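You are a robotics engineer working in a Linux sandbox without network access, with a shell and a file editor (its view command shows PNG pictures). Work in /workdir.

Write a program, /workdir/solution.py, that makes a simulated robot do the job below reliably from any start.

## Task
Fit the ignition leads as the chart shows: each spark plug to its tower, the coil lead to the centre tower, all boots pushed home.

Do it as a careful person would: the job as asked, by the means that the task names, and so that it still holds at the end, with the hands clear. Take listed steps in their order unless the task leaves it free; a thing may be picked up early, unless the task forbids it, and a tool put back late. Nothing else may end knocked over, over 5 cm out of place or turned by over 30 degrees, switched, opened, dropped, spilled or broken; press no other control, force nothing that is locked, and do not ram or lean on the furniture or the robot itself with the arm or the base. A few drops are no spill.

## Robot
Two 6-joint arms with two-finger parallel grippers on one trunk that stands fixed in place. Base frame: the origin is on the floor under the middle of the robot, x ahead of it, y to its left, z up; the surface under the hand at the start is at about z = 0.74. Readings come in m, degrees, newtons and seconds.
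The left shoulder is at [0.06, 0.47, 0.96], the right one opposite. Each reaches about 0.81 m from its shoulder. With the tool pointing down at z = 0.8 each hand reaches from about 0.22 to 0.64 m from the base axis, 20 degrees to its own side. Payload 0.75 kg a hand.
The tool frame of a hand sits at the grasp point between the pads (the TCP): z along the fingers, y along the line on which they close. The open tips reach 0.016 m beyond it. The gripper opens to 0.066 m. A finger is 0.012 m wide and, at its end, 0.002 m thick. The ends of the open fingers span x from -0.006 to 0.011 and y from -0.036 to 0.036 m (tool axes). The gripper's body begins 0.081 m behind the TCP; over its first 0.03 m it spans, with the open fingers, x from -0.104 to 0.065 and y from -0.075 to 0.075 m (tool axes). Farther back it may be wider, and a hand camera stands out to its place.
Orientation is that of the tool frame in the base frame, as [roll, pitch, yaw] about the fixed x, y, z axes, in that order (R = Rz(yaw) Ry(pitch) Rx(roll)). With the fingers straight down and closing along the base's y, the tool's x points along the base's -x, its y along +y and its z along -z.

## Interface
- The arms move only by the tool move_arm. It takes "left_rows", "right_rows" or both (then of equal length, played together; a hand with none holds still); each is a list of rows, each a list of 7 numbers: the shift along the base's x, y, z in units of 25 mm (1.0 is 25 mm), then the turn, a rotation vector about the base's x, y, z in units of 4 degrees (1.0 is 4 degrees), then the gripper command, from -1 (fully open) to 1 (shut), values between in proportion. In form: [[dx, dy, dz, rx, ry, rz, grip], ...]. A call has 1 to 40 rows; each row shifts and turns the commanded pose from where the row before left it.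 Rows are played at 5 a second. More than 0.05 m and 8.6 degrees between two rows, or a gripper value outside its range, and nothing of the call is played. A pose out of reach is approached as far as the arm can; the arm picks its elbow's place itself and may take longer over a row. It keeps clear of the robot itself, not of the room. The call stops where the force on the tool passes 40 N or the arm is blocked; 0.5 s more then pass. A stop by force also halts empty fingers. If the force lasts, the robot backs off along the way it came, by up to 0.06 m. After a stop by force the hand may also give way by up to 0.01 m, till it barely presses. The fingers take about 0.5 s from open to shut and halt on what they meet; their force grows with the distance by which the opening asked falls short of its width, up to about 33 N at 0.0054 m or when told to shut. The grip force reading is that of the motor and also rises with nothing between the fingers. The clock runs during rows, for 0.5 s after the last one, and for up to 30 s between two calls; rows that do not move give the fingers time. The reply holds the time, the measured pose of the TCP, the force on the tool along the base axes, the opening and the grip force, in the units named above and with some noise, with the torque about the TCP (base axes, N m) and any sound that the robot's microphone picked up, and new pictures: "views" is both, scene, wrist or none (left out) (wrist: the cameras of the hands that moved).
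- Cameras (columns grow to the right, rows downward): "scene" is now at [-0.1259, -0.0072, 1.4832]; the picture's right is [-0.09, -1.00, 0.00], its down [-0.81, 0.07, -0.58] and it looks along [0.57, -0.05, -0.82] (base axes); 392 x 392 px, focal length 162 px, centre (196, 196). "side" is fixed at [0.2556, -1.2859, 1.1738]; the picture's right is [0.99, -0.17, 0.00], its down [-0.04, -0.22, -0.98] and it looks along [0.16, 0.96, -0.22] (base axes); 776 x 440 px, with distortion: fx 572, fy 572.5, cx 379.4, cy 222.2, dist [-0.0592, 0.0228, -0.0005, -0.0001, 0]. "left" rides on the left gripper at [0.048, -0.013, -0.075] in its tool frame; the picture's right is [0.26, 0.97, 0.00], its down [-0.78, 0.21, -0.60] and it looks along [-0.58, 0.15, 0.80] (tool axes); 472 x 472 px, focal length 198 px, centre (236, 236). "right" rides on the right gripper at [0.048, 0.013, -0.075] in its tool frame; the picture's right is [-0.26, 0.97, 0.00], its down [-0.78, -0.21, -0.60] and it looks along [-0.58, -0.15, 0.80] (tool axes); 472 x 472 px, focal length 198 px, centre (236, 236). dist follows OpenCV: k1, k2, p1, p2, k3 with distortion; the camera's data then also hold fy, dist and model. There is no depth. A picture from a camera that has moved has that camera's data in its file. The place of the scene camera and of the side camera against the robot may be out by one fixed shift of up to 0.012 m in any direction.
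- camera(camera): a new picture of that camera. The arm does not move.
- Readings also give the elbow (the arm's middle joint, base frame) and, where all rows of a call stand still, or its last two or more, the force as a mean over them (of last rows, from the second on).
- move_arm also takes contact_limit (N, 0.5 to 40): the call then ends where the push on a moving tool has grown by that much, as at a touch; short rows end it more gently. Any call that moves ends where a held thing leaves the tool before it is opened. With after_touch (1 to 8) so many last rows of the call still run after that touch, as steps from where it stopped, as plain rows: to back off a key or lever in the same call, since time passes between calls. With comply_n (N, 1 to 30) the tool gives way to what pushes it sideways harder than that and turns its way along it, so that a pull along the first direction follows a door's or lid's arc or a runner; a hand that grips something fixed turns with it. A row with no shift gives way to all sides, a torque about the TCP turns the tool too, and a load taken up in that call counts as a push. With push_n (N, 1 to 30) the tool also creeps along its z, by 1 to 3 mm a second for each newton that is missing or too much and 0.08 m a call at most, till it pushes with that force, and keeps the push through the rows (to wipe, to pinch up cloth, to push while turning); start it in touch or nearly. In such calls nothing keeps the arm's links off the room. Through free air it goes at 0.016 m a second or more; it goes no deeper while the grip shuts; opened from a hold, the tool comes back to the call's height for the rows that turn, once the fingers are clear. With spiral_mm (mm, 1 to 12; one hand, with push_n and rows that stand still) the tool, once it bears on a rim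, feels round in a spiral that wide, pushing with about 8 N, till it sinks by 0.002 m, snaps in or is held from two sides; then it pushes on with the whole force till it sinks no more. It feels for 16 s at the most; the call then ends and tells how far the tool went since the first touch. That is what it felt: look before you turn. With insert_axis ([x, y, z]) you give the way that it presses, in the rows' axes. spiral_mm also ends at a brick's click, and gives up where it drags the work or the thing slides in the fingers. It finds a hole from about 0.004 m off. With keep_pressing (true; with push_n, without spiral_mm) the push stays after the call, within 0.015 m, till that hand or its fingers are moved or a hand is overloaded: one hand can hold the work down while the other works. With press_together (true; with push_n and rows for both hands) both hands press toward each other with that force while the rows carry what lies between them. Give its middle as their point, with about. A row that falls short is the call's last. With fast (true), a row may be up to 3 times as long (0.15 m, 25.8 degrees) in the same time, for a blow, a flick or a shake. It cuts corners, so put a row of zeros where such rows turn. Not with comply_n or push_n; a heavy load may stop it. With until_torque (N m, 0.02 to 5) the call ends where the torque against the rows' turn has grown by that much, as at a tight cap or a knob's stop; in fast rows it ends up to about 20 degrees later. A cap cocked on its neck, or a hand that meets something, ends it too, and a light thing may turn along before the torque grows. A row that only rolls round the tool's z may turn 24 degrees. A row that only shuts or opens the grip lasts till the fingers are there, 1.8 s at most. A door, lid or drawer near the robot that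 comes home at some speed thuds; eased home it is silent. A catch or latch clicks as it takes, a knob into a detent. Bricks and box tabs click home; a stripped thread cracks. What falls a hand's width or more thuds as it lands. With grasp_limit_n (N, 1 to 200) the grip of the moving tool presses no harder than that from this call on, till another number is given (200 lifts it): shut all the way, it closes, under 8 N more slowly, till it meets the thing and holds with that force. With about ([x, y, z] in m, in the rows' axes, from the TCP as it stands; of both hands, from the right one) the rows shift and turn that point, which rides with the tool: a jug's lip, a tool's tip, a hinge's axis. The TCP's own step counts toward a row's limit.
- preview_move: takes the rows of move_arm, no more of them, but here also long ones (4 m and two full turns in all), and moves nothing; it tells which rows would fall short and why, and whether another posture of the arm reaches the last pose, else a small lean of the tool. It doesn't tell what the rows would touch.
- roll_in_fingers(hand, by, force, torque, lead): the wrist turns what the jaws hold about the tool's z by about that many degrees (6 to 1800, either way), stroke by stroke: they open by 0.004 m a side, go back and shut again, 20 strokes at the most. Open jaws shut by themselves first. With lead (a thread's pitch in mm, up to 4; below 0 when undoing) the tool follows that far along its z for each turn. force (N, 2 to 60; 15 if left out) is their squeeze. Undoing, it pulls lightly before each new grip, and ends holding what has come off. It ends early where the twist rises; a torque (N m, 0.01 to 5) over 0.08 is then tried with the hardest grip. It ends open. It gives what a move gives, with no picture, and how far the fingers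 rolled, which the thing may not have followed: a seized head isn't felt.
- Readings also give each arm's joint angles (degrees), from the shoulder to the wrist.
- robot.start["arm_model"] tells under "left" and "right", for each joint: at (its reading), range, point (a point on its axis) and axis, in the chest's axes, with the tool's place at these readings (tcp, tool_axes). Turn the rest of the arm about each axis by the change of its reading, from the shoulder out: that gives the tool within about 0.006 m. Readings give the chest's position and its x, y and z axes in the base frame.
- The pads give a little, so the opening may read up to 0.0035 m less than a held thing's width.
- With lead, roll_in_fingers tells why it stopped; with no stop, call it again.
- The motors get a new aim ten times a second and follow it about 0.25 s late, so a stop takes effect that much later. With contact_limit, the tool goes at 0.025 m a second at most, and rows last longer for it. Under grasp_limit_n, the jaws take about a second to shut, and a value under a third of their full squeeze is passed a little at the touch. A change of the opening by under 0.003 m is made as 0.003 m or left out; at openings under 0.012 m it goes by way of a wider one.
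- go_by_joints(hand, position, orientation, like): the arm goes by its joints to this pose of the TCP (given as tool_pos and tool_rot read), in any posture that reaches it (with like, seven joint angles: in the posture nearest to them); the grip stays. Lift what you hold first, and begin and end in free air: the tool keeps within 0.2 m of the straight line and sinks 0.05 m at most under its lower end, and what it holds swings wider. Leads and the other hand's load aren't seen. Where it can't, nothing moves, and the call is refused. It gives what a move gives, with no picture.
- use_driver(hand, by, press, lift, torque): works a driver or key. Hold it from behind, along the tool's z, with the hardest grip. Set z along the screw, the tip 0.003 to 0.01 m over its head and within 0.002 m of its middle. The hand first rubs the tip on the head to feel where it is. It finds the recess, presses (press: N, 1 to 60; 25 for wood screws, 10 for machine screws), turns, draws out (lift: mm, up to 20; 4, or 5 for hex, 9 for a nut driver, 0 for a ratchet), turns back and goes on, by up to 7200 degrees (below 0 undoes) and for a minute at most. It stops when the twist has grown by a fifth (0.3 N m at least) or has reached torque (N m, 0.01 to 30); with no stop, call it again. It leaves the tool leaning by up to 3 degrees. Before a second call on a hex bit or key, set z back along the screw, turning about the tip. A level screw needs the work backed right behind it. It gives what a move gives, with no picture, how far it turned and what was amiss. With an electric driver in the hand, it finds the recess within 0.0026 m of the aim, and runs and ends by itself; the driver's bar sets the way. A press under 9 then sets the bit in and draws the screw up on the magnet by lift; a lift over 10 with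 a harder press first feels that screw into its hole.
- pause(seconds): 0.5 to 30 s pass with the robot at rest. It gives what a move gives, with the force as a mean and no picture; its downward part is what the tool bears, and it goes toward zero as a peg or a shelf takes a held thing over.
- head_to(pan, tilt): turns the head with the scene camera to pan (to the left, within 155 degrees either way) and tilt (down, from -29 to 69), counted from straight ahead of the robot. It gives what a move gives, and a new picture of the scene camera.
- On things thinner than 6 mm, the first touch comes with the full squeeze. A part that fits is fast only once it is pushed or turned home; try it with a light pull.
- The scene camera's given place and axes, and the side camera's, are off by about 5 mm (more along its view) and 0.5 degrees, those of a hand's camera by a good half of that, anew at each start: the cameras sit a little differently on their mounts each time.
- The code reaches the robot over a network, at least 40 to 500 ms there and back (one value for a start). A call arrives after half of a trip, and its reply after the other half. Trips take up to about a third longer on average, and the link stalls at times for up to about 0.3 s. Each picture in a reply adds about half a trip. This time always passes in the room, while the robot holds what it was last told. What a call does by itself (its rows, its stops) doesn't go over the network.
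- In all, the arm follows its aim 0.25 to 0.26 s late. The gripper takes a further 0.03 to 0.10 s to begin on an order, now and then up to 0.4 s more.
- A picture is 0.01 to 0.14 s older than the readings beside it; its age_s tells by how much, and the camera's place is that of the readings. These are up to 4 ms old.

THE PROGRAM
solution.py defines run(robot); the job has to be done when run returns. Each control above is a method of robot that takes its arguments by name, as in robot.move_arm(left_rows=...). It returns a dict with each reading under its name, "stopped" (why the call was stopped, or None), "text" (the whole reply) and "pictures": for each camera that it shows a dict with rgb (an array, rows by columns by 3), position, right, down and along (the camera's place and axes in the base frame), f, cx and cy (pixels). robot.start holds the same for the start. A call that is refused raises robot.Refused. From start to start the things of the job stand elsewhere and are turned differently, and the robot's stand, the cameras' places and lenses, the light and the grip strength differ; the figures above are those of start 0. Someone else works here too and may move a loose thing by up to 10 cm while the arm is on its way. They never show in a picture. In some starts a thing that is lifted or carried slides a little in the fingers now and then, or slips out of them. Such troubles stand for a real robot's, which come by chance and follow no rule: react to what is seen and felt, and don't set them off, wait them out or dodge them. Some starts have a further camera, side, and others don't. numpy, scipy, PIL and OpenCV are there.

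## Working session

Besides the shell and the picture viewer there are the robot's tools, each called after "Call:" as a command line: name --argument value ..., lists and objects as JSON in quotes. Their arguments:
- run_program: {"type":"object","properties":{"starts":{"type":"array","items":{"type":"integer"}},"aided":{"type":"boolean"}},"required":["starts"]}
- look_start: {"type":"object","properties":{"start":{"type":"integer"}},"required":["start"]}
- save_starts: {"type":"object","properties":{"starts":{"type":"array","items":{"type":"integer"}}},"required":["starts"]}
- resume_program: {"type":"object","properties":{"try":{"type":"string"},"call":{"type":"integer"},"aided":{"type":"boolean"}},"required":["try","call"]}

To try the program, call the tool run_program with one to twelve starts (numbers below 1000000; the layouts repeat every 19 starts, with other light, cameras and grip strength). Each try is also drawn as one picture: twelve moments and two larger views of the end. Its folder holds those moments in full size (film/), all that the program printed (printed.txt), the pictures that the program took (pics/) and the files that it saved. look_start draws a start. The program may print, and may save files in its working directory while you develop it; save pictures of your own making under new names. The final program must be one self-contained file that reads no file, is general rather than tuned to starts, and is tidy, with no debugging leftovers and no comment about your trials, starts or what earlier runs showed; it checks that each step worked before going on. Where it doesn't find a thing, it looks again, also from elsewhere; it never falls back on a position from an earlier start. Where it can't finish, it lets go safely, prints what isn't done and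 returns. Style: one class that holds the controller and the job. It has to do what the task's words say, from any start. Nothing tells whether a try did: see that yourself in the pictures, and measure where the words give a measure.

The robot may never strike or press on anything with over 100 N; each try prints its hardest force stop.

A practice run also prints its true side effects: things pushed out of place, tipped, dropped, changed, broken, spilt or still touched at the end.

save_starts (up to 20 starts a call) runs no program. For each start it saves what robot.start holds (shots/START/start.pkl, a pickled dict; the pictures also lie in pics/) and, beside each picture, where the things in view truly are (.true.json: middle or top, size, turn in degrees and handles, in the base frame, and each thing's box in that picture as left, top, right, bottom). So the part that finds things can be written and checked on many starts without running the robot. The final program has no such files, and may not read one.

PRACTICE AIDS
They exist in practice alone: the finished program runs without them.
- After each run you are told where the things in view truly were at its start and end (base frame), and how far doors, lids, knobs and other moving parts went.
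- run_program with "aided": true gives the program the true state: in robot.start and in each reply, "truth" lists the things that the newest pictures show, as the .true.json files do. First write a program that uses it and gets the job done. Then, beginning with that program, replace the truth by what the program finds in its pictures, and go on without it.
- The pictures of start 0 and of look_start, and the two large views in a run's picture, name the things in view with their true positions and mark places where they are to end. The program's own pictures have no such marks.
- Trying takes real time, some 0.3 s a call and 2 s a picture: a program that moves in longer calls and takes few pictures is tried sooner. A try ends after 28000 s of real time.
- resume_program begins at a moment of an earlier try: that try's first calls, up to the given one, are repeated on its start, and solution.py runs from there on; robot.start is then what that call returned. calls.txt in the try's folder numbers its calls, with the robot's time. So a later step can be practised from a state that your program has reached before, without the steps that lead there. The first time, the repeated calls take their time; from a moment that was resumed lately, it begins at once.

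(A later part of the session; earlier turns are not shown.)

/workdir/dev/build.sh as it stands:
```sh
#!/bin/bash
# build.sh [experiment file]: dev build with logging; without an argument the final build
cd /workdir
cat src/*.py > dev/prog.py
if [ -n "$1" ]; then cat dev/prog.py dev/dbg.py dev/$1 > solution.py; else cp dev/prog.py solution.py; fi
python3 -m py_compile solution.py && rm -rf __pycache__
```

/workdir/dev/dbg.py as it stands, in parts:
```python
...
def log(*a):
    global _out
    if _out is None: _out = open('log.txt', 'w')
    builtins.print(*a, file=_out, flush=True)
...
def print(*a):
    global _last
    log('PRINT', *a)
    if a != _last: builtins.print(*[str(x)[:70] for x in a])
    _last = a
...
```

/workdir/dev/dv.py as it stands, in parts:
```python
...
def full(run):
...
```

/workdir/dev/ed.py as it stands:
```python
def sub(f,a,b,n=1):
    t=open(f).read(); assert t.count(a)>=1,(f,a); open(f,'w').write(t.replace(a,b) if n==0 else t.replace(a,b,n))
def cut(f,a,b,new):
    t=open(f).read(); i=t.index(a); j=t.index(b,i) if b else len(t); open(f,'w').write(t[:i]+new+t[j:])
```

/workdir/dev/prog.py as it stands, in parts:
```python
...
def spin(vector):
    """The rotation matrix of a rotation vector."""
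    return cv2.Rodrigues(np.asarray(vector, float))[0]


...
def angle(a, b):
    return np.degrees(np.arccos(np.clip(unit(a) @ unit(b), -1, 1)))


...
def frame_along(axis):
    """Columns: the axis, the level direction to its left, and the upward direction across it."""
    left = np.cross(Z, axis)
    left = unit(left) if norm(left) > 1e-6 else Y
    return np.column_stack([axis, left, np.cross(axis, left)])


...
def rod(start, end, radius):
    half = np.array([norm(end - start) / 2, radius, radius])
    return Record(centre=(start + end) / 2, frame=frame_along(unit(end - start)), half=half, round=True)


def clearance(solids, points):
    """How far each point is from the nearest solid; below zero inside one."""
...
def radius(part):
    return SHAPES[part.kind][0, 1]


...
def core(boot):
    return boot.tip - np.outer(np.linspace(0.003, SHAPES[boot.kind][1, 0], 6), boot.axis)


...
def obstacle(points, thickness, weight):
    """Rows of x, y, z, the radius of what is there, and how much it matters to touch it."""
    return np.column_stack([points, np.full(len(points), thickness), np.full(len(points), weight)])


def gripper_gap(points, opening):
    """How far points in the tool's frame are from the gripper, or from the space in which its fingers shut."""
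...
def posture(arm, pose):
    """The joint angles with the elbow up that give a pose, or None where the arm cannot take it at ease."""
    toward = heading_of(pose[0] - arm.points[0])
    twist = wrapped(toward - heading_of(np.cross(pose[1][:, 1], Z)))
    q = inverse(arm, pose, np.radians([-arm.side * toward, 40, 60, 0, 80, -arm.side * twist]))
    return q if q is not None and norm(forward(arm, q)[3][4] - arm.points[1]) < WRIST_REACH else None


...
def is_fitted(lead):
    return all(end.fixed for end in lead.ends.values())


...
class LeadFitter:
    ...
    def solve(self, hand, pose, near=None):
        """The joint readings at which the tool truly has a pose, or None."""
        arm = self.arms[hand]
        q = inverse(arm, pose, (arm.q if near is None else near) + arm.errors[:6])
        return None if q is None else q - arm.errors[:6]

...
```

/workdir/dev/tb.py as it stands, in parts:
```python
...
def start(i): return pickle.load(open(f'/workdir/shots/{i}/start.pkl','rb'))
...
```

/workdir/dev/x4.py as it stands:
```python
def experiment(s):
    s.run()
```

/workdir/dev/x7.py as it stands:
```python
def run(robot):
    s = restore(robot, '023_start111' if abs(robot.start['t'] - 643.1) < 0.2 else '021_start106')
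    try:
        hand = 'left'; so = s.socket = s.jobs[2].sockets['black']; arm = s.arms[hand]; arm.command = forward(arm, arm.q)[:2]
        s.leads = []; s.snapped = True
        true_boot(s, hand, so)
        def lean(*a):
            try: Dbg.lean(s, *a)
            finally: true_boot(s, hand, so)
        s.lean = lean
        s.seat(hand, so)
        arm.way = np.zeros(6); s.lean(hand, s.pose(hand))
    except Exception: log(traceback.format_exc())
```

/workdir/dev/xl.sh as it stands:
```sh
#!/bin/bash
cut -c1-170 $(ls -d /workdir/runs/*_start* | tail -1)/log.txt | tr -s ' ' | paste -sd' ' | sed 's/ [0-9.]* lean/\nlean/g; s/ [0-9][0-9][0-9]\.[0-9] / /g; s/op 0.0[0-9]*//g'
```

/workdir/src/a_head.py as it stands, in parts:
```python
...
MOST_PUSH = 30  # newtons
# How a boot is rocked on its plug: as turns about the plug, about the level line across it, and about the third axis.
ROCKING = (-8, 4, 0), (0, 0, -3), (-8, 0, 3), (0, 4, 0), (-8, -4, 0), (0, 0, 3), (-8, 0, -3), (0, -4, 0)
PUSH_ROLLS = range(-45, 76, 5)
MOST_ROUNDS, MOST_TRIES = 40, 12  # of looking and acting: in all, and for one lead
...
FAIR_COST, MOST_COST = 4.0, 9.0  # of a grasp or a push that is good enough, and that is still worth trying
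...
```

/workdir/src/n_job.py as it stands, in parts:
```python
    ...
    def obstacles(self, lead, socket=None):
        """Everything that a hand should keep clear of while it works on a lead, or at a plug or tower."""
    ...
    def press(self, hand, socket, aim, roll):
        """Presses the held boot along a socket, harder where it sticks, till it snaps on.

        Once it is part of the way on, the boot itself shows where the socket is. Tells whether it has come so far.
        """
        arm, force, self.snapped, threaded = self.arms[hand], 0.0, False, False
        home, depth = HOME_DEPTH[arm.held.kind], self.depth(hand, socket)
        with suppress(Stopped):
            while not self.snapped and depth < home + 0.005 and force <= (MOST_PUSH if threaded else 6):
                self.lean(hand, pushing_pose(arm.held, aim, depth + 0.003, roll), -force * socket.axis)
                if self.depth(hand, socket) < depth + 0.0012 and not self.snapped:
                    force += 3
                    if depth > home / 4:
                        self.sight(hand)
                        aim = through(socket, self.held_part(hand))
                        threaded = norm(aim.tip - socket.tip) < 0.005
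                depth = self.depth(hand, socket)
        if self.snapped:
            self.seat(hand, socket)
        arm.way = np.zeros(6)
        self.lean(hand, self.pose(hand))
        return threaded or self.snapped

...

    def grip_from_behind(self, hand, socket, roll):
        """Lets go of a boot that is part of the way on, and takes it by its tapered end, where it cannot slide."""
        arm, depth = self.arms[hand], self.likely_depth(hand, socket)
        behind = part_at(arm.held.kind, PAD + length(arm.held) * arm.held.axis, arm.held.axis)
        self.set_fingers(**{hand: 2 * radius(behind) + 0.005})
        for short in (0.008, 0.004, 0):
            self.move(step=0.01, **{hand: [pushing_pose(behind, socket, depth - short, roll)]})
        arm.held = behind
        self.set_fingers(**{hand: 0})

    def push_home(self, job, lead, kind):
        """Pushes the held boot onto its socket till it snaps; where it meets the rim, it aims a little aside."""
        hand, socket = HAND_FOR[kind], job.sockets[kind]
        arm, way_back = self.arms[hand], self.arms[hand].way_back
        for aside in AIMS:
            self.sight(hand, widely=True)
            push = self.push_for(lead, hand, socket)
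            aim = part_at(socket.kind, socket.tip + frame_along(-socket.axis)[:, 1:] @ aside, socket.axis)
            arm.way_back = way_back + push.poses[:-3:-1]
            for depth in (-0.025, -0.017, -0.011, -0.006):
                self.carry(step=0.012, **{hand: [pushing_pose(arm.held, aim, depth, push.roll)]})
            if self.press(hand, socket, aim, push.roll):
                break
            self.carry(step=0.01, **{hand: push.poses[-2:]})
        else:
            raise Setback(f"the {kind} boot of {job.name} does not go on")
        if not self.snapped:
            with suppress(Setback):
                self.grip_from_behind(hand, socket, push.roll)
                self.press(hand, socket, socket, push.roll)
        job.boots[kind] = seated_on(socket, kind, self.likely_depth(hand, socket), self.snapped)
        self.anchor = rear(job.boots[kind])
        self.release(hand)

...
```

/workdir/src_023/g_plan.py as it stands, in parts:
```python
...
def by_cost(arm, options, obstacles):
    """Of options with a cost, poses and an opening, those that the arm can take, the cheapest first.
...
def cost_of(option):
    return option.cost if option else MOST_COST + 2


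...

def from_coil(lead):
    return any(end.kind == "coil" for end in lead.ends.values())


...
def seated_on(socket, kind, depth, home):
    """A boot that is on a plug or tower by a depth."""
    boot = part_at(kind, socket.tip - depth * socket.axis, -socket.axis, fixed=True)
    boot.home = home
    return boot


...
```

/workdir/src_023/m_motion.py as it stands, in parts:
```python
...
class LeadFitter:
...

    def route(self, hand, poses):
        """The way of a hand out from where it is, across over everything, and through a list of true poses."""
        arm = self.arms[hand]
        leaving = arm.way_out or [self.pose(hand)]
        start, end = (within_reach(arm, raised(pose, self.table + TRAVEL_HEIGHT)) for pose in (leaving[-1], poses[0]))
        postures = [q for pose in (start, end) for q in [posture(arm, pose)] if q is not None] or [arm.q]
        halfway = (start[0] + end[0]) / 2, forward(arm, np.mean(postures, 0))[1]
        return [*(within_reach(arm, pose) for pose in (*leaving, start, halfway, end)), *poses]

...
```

Call:
resume_program --try "021_start106" --call 372 --aided true

```text
start 106: the program ran to its end; ended at 727 s after 25 calls; force stops 2, the hardest at 44 N; side effects: ig lead a is still touched; ig lead b is still touched; picture: runs/030_start106/film.png
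truly, at the start (base frame, m): plug lead middle [0.314, 0.155, 0.745]; plug boot middle [0.324, 0.425, 0.749], turned -2.0 degrees; tower boot middle [0.305, -0.107, 0.75], turned 178.0 degrees; plug lead middle [0.338, -0.029, 0.746]; plug boot middle [0.389, 0.236, 0.755], turned -17.0 degrees; tower boot middle [0.315, -0.289, 0.75], turned 176.0 degrees; plug lead middle [0.42, 0.154, 0.745]; plug boot middle [0.371, 0.42, 0.749], turned 10.0 degrees; tower boot middle [0.468, -0.103, 0.75], turned -170.0 degrees; plug lead middle [0.381, 0.07, 0.745]; plug boot middle [0.283, 0.32, 0.75], turned 26.0 degrees; tower boot middle [0.454, -0.181, 0.75], turned -165.0 degrees; coil lead middle [0.449, -0.411, 0.753]; tower boot middle [0.366, -0.375, 0.75], turned 91.0 degrees
truly, at the end (base frame, m): plug lead middle [0.314, 0.155, 0.745]; plug boot middle [0.324, 0.425, 0.749], turned -2.0 degrees; tower boot middle [0.305, -0.107, 0.75], turned 178.0 degrees; plug lead middle [0.412, 0.008, 0.845]; plug boot middle [0.457, 0.209, 0.817], turned -137.0 degrees; tower boot middle [0.484, -0.197, 0.85], turned -178.0 degrees; plug lead middle [0.383, -0.061, 0.869]; plug boot middle [0.457, 0.12, 0.817], turned -136.0 degrees; tower boot middle [0.485, -0.243, 0.849], turned -150.0 degrees; plug lead middle [0.359, -0.083, 0.936]; plug boot middle [0.457, 0.03, 0.817], turned -106.0 degrees; tower boot middle [0.486, -0.199, 0.953], turned 169.0 degrees; coil lead middle [0.449, -0.411, 0.753]; tower boot middle [0.366, -0.375, 0.75], turned 91.0 degrees; firing order chart middle [0.858, -0.146, 0.873], turned -97.0 degrees
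```

```bash
cd /workdir; dev/xl.sh; grep -n "held thing left" -B12 -A3 runs/023_start125/log.txt runs/023_start93/log.txt | cut -d/ -f2- | sed 's/log.txt//' | tr -s ' ' | cut -c1-140 | head -60
```

```text
 true [3.5 -1.9 1.6] yaw -107.0 tilt 63 slip [-0.1] slant 75.7 f0.73  [reply] stopped in row 2 (left hand): the force on the tool passed its limit at 44 N (the readings are from after the stop); the commanded pose is now the measu 
lean 12N mouth [28.0 0.1 2.5] F [-7. 4. 0.]   true [3.1 -0.9 0.3] yaw -107.0 tilt 64 slip [0.3] slant 76.3 f0.63 
lean 12N mouth [28.6 0.3 1.6] F [-26. 11. -4.]   true [2.6 -0.9 1.2] yaw -108.0 tilt 64 slip [-0.0] slant 76.5 f0.72 
lean 12N mouth [31.3 0.8 3.5] F [-10. -2. 8.]   true [5.3 -1.9 0.2] yaw -104.0 tilt 65 slip [-0.7] slant 74.1 f0.67 
lean 12N mouth [31.3 3.5 3.6] F [-34. 12. -3.]   true [4.9 -1.9 1.1] yaw -107.0 tilt 63 slip [-1.8] slant 73.2 f0.70 
lean 12N mouth [32.9 3.2 6.1] F [-14. 2. 9.]   true [5.3 -1.9 0.2] yaw -104.0 tilt 65 slip [0.2] slant 70.3 f0.49 
lean 12N mouth [33.6 4.4 4.6] F [-14. 3. -5.]   true [4.9 -1.9 1.1] yaw -106.0 tilt 64 slip [-4.3] slant 70.9 f0.74 
lean 12N mouth [33.0 2.4 7.3] F [-32. 11. 5.]   true [4.9 -1.9 1.1] yaw -107.0 tilt 64 slip [0.6] slant 77.3 f0.38 
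lean 12N mouth [33.8 4.1 6.5] F [-20. 8. 6.]   true [5.3 -1.9 0.2] yaw -105.0 tilt 66 slip [-3.2] slant 69.5 f0.54 
lean 12N mouth [33.9 3.7 5.6] F [-15. 6. -2.]   true [5.3 -1.9 0.2] yaw -106.0 tilt 65 slip [-4.1] slant 73.3 f0.74 
lean 18N mouth [34.1 4.0 5.2] F [-21. 6. -3.]   true [5.3 -1.9 0.2] yaw -106.0 tilt 65 slip [-3.2] slant 66.6 f0.53 
lean 24N mouth [34.2 4.0 5.1] F [-22. 2. 2.]   true [5.3 -1.9 0.2] yaw -106.0 tilt 65 slip [-3.2] slant 66.8 f0.53 
lean 0N mouth [33.9 3.8 5.2] F [-4. 4. 6.]   true [5.3 -1.9 0.2] yaw -106.0 tilt 65 slip [-3.9] slant 71.7 f0.75
023_start125/-151- 327.7 pick l at [372 405 763] err [1.0 0.3 0.6] [-0.1 0.2 0. ] F [ 1. -1. 1.] op 0.0311
023_start125/-152- 328.5 pick l at [371 407 759] err [0.5 -0.4 0.4] [-0.1 0.1 -0.1] F [ 2. -1. 2.] op 0.0311
023_start125/-153- 329.4 pick r at [364 -101 789] err [-0.0 -0.2 -5.7] [-0.3 0.4 0.2] F [ 4. 8. -2.] op 0.034
023_start125/-154- 330.2 pick r at [364 -103 788] err [-0.1 0.6 0.4] [-0.1 -0. 0.1] F [ 5. 8. -2.] op 0.034
023_start125/-155- 332.0 pick r at [362 -107 780] err [-1.5 -0.8 0.7] [-0. -0.2 -0.1] F [-0. 1. 2.] op 0.034
023_start125/-156- 332.8 pick r at [364 -105 783] err [-0.1 0.5 2.9] [ 0.1 -0.2 -0.1] F [-5. -6. 1.] op 0.034
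023_start125/-157- 333.7 pick r at [365 -105 781] err [1.5 1.1 1.2] [ 0.2 -0.2 -0.1] F [-5. -6. 1.] op 0.034
023_start125/-158- 335.0 pick r at [363 -110 771] err [-0.3 -0.9 0.4] [0.2 0.4 0.2] F [1. 2. 2.] op 0.034
023_start125/-159- 335.9 pick r at [364 -113 763] err [0.6 -0.8 0.7] [ 0. -0.3 0.1] F [2. 2. 2.] op 0.034
023_start125/-160- 336.9 pick r at [363 -114 758] err [-0.3 -0.6 -0.5] [-0.3 -0.1 -0.2] F [0. 0. 3.] op 0.034
023_start125/-161- 338.1 held left [3.1 0.0 10.0] slant 61 0.017
023_start125/-162- 338.1 held right [2.6 0.0 7.5] slant 71 0.0132
023_start125/:163: 341.0 [reply] stopped in row 2 (left hand): the held thing left the tool; the commanded pose is now the measured one ['st
023_start125/:164:PRINT Setback: stopped in row 2 (left hand): the held thing left the tool; the commanded pose is now the measured one
023_start125/-165- 343.5 release l at [375 375 826] err [-1.3 1.4 -2.3] [0.6 0.2 0.1] F [ 0. 1. -4.] op 0.023
023_start125/-166- 352.9 put_down r at [360 -104 757] err [-1.0 -1.7 -2.1] [-0.3 0.2 0.1] F [-4. -6. 2.] op 0.0132
023_start125/-167- 356.2 release r at [360 -91 794] err [-1.2 -2.1 -6.3] [-0.6 0.3 -0.3] F [-0. -1. -4.] op 0.0262
--
023_start93/-461- 989.6 spot [310 242 752] 0.3+2.7 16s
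023_start93/-462- 989.6 DRAG? 0.5 0.5 b[337 249 750]h86e0s0.93 2s
023_start93/-463- 989.6 PICK left b[337 249 750]h86e0s0.93 cost 0.5 slant 95 head 86 roll 0 front 0.245
023_start93/-464-1035.2 pick l at [338 249 799] err [0.6 1.2 -1.1] [0.5 0.1 0.5] F [1. 0. 2.] op 0.0316
023_start93/-465-1036.3 pick l at [337 247 792] err [-1.0 -0.2 -0.5] [-0.1 0.2 -0. ] F [ 1. -0. 2.] op 0.0316
023_start93/-466-1037.5 pick l at [336 247 784] err [-1.3 0.2 -0.0] [-0.3 0. -0.5] F [1. 0. 1.] op 0.0316
023_start93/-467-1039.0 pick l at [340 245 776] err [2.3 -0.6 1.7] [ 0.1 -0.3 0. ] F [-2. 1. 3.] op 0.0316
023_start93/-468-1040.5 pick l at [335 247 766] err [-2.5 1.7 -0.7] [ 0.1 -0. 0.2] F [ 1. -0. 3.] op 0.0316
023_start93/-469-1041.8 pick l at [340 244 762] err [2.2 -1.4 -0.1] [-0.2 -0. 0.1] F [-3. 1. 2.] op 0.0316
023_start93/-470-1043.2 pick l at [339 245 763] err [1.5 0.3 0.3] [ 0.2 -0.1 0. ] F [ 3. -3. -4.] op 0.0316
023_start93/-471-1044.3 pick l at [336 246 762] err [-1.8 0.8 -0.1] [ 0. 0.2 -0.2] F [ 4. -2. -3.] op 0.0316
023_start93/-472-1045.8 held left [3.4 0.0 9.3] slant 93 0.0168
023_start93/:473:1049.5 [reply] stopped in row 5 (left hand): the held thing left the tool; the commanded pose is now the measured one ['sto
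023_start93/:474:PRINT Setback: stopped in row 5 (left hand): the held thing left the tool; the commanded pose is now the measured one
023_start93/-475-1052.8 release l at [324 249 831] err [0.7 0.0 -1.5] [0.2 0.1 0. ] F [ 1. 0. -4.] op 0.023
023_start93/-476-1084.3 STOCK 7 cpu 12s views 200 - 211
023_start93/-477- 0 b[340 249 750]h85e0s0.92 r[320 -296 752]h-87e-0s0.72
```

```bash
cd /workdir; cat > dev/t.py <<'E'
from dv import *
for run,t in (('021_start106',690.7),('023_start111',643.1)):
    s,V=full(run); so=s.jobs[2].sockets['black']
    v=[v for v in (V[i] for i in range(len(V))) if v.hand=='left' and v.t<=t][-1]
    place,R=v.tool; place=place-0.003*so.axis
    leads=[l for idx,l in s.data['stocks'] if V[idx[0]].t<t][-1]
    L=[Record(course=l['course'],ends={k:Record(**e) for k,e in l['ends'].items()}) for l in leads]
    L=[l for l in L if is_fitted(l)]
    pts=s.rig.skin; own=rod(so.tip+.01*so.axis,so.tip-.035*so.axis,.01); pts=pts[clearance([own],pts)>0]
    groups={'rig':obstacle(pts,0,10),'boots':np.vstack([obstacle(core(e),radius(e),6) for l in L for e in l.ends.values()]),'cable':np.vstack([obstacle(l.course,.0035,1) for l in L])}
    fr=frame_along(-so.axis)
    print(run, place, 'slant',angle(R[:,2],-so.axis))
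    for a in ((0,0,0),(8,0,0),(4,0,0),(-4,0,0))+ROCKING:
        Q=spin(fr@np.radians(a)); p=so.tip+Q@(place-so.tip),Q@R
        out=[]
        for k,o in groups.items():
            loc=(o[:,:3]-p[0])@p[1]; g=gripper_gap(loc,.018)-o[:,3]; i=g.argmin(); out.append(f"{k} {g[i]*1000:.0f} at {(loc[i]*1000).round()}")
        print(a,*out,'reach',s.solve('left',p,v.q) is not None, posture(s.arms['left'],p) is not None)
E
cd dev; python3 t.py
```

```text
021_start106 [0.4567 0.0382 0.8264] slant 75.43540608029168
(0, 0, 0) rig -1 at [-110.   14.  -94.] boots 24 at [  4.  74. -42.] cable 26 at [ 16.  74. -45.] reach True True
(8, 0, 0) rig 6 at [-109.   25.  -87.] boots 35 at [  7.  80. -32.] cable 37 at [ 18.  80. -35.] reach True True
(4, 0, 0) rig 0 at [-110.   23.  -93.] boots 29 at [  5.  77. -37.] cable 32 at [ 17.  77. -40.] reach True True
(-4, 0, 0) rig -6 at [-104.   13.  -99.] boots 19 at [  3.  70. -47.] cable 21 at [ 24.  70. -51.] reach True True
(-8, 4, 0) rig -14 at [ -92.    9. -109.] boots 14 at [  2.  67. -51.] cable 18 at [ 24.  67. -54.] reach True True
(0, 0, -3) rig -4 at [-107.   18.  -97.] boots 23 at [  9.  73. -43.] cable 26 at [ 20.  73. -46.] reach True True
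(-8, 0, 3) rig -8 at [-104.   15. -105.] boots 14 at [ -3.  67. -51.] cable 16 at [ 28.  66. -56.] reach True True
(0, 4, 0) rig -7 at [-105.   11. -100.] boots 25 at [  4.  75. -41.] cable 28 at [ 16.  75. -44.] reach True True
(-8, -4, 0) rig -5 at [-104.   15.  -98.] boots 12 at [  1.  66. -52.] cable 13 at [ 32.  63. -58.] reach True True
(0, 0, 3) rig -1 at [-108.   19.  -94.] boots 25 at [ -1.  75. -41.] cable 26 at [ 21.  75. -46.] reach True True
(-8, 0, -3) rig -10 at [-102.   13. -108.] boots 12 at [  6.  66. -52.] cable 14 at [ 28.  64. -56.] reach True True
(0, -4, 0) rig 3 at [-109.   26.  -91.] boots 23 at [  4.  74. -43.] cable 24 at [ 25.  72. -48.] reach True True
023_start111 [0.4543 0.0312 0.8265] slant 74.32889909230227
(0, 0, 0) rig 14 at [-44.  -5. -53.] boots 51 at [  9.  87. -16.] cable 7 at [ 27.  26. -22.] reach True True
(8, 0, 0) rig 14 at [-44.  13. -54.] boots 62 at [13. 90. -4.] cable 10 at [ 28.  29. -18.] reach True False
(4, 0, 0) rig 14 at [-44.   8. -55.] boots 57 at [ 11.  89. -10.] cable 8 at [ 28.  28. -20.] reach True False
(-4, 0, 0) rig 14 at [-44. -10. -53.] boots 45 at [  8.  86. -22.] cable 5 at [ 22.  33. -24.] reach True True
(-8, 4, 0) rig 4 at [-112.   22.  -89.] boots 40 at [  7.  84. -27.] cable 4 at [ 23.  32. -25.] reach True True
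(0, 0, -3) rig 13 at [-43.   4. -56.] boots 50 at [ 14.  87. -17.] cable 8 at [ 25.  34. -22.] reach True True
(-8, 0, 3) rig 13 at [-114.   29.  -81.] boots 40 at [  1.  84. -26.] cable 2 at [ 20.  33. -26.] reach True True
(0, 4, 0) rig 9 at [-39. -13. -55.] boots 52 at [  9.  88. -15.] cable 9 at [ 29.  27. -20.] reach True False
(-8, -4, 0) rig 20 at [-49.   0. -55.] boots 39 at [  5.  83. -28.] cable -1 at [ 20.  31. -28.] reach True True
(0, 0, 3) rig 14 at [-41. -37. -46.] boots 53 at [  5.  88. -15.] cable 5 at [ 25.  28. -22.] reach True True
(-8, 0, -3) rig 11 at [-115.   29.  -84.] boots 38 at [ 11.  83. -28.] cable 3 at [ 24.  30. -26.] reach True True
(0, -4, 0) rig 20 at [-49.  11. -54.] boots 50 at [  9.  87. -17.] cable 5 at [ 25.  26. -23.] reach True True
```

```bash
cd /workdir/src; cat > ../dev/e1.py <<'E'
from ed import *
cut('n_job.py','''        if self.snapped:
            self.seat(hand, socket)
''','''    def grip_from_behind''','''        self.ease(hand)
        return threaded or self.snapped

    def seat(self, lead, hand, socket):
        """Presses a boot that has snapped on right to its end. On a plug its rim may catch, so there it is rocked."""
        (place, R), obstacles = self.pose(hand), self.obstacles(lead, socket)
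        straight = place - 0.002 * socket.axis, R
        with suppress(Setback):
            for tilt in ROCKING if socket.kind == "plug" else ():
                rock = next(by_cost(self.arms[hand], rocks_of(straight, socket, tilt), obstacles), None)
                for pose in [*rock.poses, straight] if cost_of(rock) < FAIR_COST else ():
                    self.lean(hand, pose, -12 * socket.axis)
            for force in (12, 18, 24):
                if socket.axis @ self.reading[hand + "_force"] < MOST_PUSH - 5:
                    self.lean(hand, straight, -force * socket.axis)
        self.ease(hand)

''')
sub('n_job.py','''        job.boots[kind] = seated_on(socket, kind, self.likely''','''        if self.snapped:
            self.seat(lead, hand, socket)
        job.boots[kind] = seated_on(socket, kind, self.likely''')
sub('m_motion.py','''    def route(self, hand, poses):''','''    def ease(self, hand):
        """Ends a push: commands the pose that the hand has."""
        self.arms[hand].way = np.zeros(6)
        with suppress(Setback):
            self.lean(hand, self.pose(hand))

    def route(self, hand, poses):''')
cut('a_head.py','# How a boot is rocked','PUSH_ROLLS','''ROCKING = (4, 0), (0, 3), (-4, 0), (0, -3)  # the tilts of a boot on its plug, as (down, left)
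''')
sub('g_plan.py','''def from_coil(lead):''','''def rocks_of(pose, plug, tilt):
    """The ways to tilt a hand that holds a boot on a plug: with a twist to either side, and rather a large one."""
    for twist in (-8, 8, -4, 4):
        R = spin(frame_along(-plug.axis) @ np.radians([twist, *tilt]))
        yield Record(cost=8 / abs(twist), opening=0.02, poses=[(plug.tip + R @ (pose[0] - plug.tip), R @ pose[1])])


def from_coil(lead):''')
E
PYTHONPATH=../dev python3 ../dev/e1.py; cd ..; python3 - <<'E'
t=open('dev/x7.py').read()
t=t.replace("s.leads = []; s.snapped = True","s.snapped = True; s.leads = [Record(course=l['course'], ends={k: Record(**e) for k, e in l['ends'].items()}) for l in [l for i, l in s.D['data']['stocks'] if s.D['views'][i[0]]['t'] < robot.start['t']][-1]]; s.leads = [l for l in s.leads if is_fitted(l)]")
t=t.replace("s.seat(hand, so)\n        arm.way = np.zeros(6); s.lean(hand, s.pose(hand))","s.seat(None, hand, so)")
open('dev/x7.py','w').write(t)
E
dev/build.sh x7.py; python3 dev/names.py; sed -n '/^def frame_along/,/^def /p' src/b_geom.py
```

```text
undefined set()
unused ['__init__']
no attr []
long []
def frame_along(axis):
    """Columns: the axis, the level direction to its left, and the upward direction across it."""
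    left = np.cross(Z, axis)
    left = unit(left) if norm(left) > 1e-6 else Y
    return np.column_stack([axis, left, np.cross(axis, left)])


def between(start, end, share):
```

Call:
resume_program --try "021_start106" --call 372 --aided true

```text
start 106: the program ran to its end; ended at 721 s after 21 calls; force stops 1, the hardest at 40 N; side effects: ig lead a is still touched; ig lead b is still touched; picture: runs/031_start106/film.png
truly, at the start (base frame, m): plug lead middle [0.314, 0.155, 0.745]; plug boot middle [0.324, 0.425, 0.749], turned -2.0 degrees; tower boot middle [0.305, -0.107, 0.75], turned 178.0 degrees; plug lead middle [0.338, -0.029, 0.746]; plug boot middle [0.389, 0.236, 0.755], turned -17.0 degrees; tower boot middle [0.315, -0.289, 0.75], turned 176.0 degrees; plug lead middle [0.42, 0.154, 0.745]; plug boot middle [0.371, 0.42, 0.749], turned 10.0 degrees; tower boot middle [0.468, -0.103, 0.75], turned -170.0 degrees; plug lead middle [0.381, 0.07, 0.745]; plug boot middle [0.283, 0.32, 0.75], turned 26.0 degrees; tower boot middle [0.454, -0.181, 0.75], turned -165.0 degrees; coil lead middle [0.449, -0.411, 0.753]; tower boot middle [0.366, -0.375, 0.75], turned 91.0 degrees
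truly, at the end (base frame, m): plug lead middle [0.314, 0.155, 0.745]; plug boot middle [0.324, 0.425, 0.749], turned -2.0 degrees; tower boot middle [0.305, -0.107, 0.75], turned 178.0 degrees; plug lead middle [0.412, 0.008, 0.845]; plug boot middle [0.457, 0.209, 0.817], turned -137.0 degrees; tower boot middle [0.484, -0.197, 0.85], turned -178.0 degrees; plug lead middle [0.383, -0.061, 0.869]; plug boot middle [0.457, 0.12, 0.817], turned -136.0 degrees; tower boot middle [0.485, -0.243, 0.849], turned -150.0 degrees; plug lead middle [0.359, -0.083, 0.935]; plug boot middle [0.457, 0.03, 0.817], turned -107.0 degrees; tower boot middle [0.486, -0.199, 0.953], turned 169.0 degrees; coil lead middle [0.449, -0.411, 0.753]; tower boot middle [0.366, -0.375, 0.75], turned 91.0 degrees; firing order chart middle [0.858, -0.146, 0.873], turned -97.0 degrees
```

```bash
cd /workdir; dev/xl.sh
```

```text
 true [3.5 -1.9 1.6] yaw -107.0 tilt 63 slip [-0.1] slant 75.7 f0.73 
lean 12N mouth [30.0 0.5 0.3] F [-24. 8. -1.]   true [4.0 -2.9 0.7] yaw -110.0 tilt 64 slip [-0.5] slant 75.4 f0.72 
lean 12N mouth [32.3 -0.5 -1.1] F [-19. 3. 9.]   true [5.3 -1.9 0.2] yaw -106.0 tilt 66 slip [-0.4] slant 79.3 f0.69 
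lean 12N mouth [32.0 0.3 0.4] F [-20. 5. -2.]   true [5.3 -1.9 0.2] yaw -110.0 tilt 66 slip [-1.0] slant 75.7 f0.61 
lean 12N mouth [32.8 -0.5 -0.9] F [-15. 1. 9.]   true [5.3 -1.9 0.2] yaw -107.0 tilt 66 slip [-1.2] slant 78.8 f0.69 
lean 12N mouth [32.9 -0.5 -1.6] F [-19. 4. -2.]   true [5.3 -1.9 0.2] yaw -110.0 tilt 65 slip [-1.6] slant 79.9 f0.74 
lean 12N mouth [33.0 -1.1 -0.7] F [-10. -5. 11.]   true [5.3 -1.9 0.2] yaw -107.0 tilt 66 slip [-1.1] slant 79.8 f0.70 
lean 12N mouth [33.0 -1.0 -0.7] F [-15. -1. 3.]   true [5.3 -1.9 0.2] yaw -107.0 tilt 66 slip [-1.2] slant 79.7 f0.69 
lean 18N mouth [33.0 -0.8 -0.8] F [-15. -4. 4.]   true [5.3 -1.9 0.2] yaw -107.0 tilt 66 slip [-1.2] slant 79.7 f0.63 
lean 24N mouth [33.4 -0.9 -0.7] F [-20. -4. 8.]   true [5.3 -1.9 0.2] yaw -107.0 tilt 66 slip [-1.4] slant 79.2 f0.66 
lean 0N mouth [32.7 -1.1 -0.4] F [-8. 6. 5.]   true [5.3 -1.9 0.2] yaw -107.0 tilt 66 slip [-1.3] slant 79.1 f0.62
```

Call:
resume_program --try "023_start111" --call 420 --aided true

```text
start 111: the program ran to its end; ended at 666 s after 25 calls; force stops 0; side effects: ig lead a is still touched; ig lead b is still touched; picture: runs/032_start111/film.png
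truly, at the start (base frame, m): plug lead middle [0.32, 0.094, 0.745]; plug boot middle [0.336, 0.364, 0.749], turned -3.0 degrees; tower boot middle [0.304, -0.167, 0.75], turned 177.0 degrees; plug lead middle [0.359, -0.023, 0.745]; plug boot middle [0.36, 0.247, 0.749], turned 0.0 degrees; tower boot middle [0.358, -0.285, 0.75], turned 180.0 degrees; plug lead middle [0.403, 0.15, 0.748]; plug boot middle [0.484, 0.393, 0.749], turned -3.0 degrees; tower boot middle [0.222, -0.016, 0.728], turned 72.0 degrees; plug lead middle [0.45, -0.096, 0.745]; plug boot middle [0.42, 0.173, 0.749], turned 6.0 degrees; tower boot middle [0.483, -0.356, 0.75], turned -169.0 degrees; coil lead middle [0.425, -0.399, 0.753]; tower boot middle [0.327, -0.361, 0.75], turned 97.0 degrees
truly, at the end (base frame, m): plug lead middle [0.319, 0.094, 0.745]; plug boot middle [0.336, 0.364, 0.749], turned -3.0 degrees; tower boot middle [0.304, -0.167, 0.75], turned 177.0 degrees; plug lead middle [0.358, -0.082, 0.932]; plug boot middle [0.457, 0.03, 0.817], turned -120.0 degrees; tower boot middle [0.486, -0.198, 0.947], turned 170.0 degrees; plug lead middle [0.447, 0.005, 0.836]; plug boot middle [0.457, 0.21, 0.817], turned 101.0 degrees; tower boot middle [0.484, -0.196, 0.85], turned -63.0 degrees; plug lead middle [0.377, -0.064, 0.871]; plug boot middle [0.457, 0.12, 0.817], turned -134.0 degrees; tower boot middle [0.485, -0.243, 0.849], turned 144.0 degrees; coil lead middle [0.426, -0.4, 0.753]; tower boot middle [0.327, -0.362, 0.75], turned 96.0 degrees; firing order chart middle [0.822, -0.165, 0.873], turned -92.0 degrees
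```

```bash
cd /workdir; dev/xl.sh
```

```text
 true [4.7 1.1 1.7] yaw -119.0 tilt 64 slip [-1.7] slant 73.6 f0.74 
lean 12N mouth [30.1 0.3 -0.8] F [-20. 6. -1.]   true [4.3 1.1 2.6] yaw -119.0 tilt 63 slip [-1.6] slant 75.1 f0.80 
lean 12N mouth [30.6 0.2 -0.7] F [-21. 8. -3.]   true [4.7 1.1 1.7] yaw -118.0 tilt 66 slip [-2.2] slant 74.8 f0.78 
lean 12N mouth [31.0 0.5 -0.1] F [-13. -3. 10.]   true [4.7 0.1 1.7] yaw -111.0 tilt 65 slip [-2.4] slant 73.6 f0.80 
lean 12N mouth [31.3 0.4 -0.1] F [-22. 7. -3.]   true [4.7 1.1 1.7] yaw -119.0 tilt 65 slip [-2.2] slant 74.0 f0.79 
lean 12N mouth [32.4 -0.1 0.8] F [-13. -2. 9.]   true [6.0 1.1 1.2] yaw -112.0 tilt 68 slip [-2.5] slant 73.8 f0.71 
lean 12N mouth [33.1 0.3 0.0] F [-19. 5. -3.]   true [6.5 1.1 2.6] yaw -121.0 tilt 64 slip [-2.3] slant 74.1 f0.75 
lean 12N mouth [34.1 -0.8 -1.1] F [-9. -5. 10.]   true [6.9 1.1 1.7] yaw -115.0 tilt 66 slip [-2.5] slant 77.1 f0.68 
lean 12N mouth [33.9 0.1 -0.5] F [-18. 4. -4.]   true [6.9 1.1 1.7] yaw -119.0 tilt 65 slip [-2.9] slant 74.6 f0.76 
lean 12N mouth [33.9 0.2 -0.6] F [-17. 4. -3.]   true [6.9 1.1 1.7] yaw -120.0 tilt 65 slip [-2.8] slant 74.4 f0.77 
lean 18N mouth [34.2 0.2 -0.6] F [-15. -9. 10.]   true [6.9 1.1 1.7] yaw -119.0 tilt 65 slip [-2.6] slant 75.0 f0.75 
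lean 24N mouth [34.2 0.3 -0.6] F [-16. -12. 9.]   true [6.9 1.1 1.7] yaw -119.0 tilt 65 slip [-3.0] slant 74.3 f0.77 
lean 0N mouth [33.9 -0.1 -0.5] F [-12. 13. -6.]   true [6.9 1.1 1.7] yaw -120.0 tilt 65 slip [-2.6] slant 74.9 f0.75
```

```bash
cd /workdir; rm -rf src/__pycache__; dev/build.sh x4.py; rm -rf src_033; cp -r src src_033
cat > dev/ok.py <<'E'
import sys,glob,re
for d in sorted(glob.glob(f'/workdir/runs/{sys.argv[1]}_*')):
    t=open(d+'/log.txt').read()
    print(d.split('/')[-1], 'setbacks', t.count('PRINT Setback'), 'force', t.count('passed its limit'), 'pop', t.count('pop'), 'thud', t.count('thud'), 'presses', t.count('PRESS'), 'stocks', t.count('STOCK'))
E
```

```text
(no output)
```

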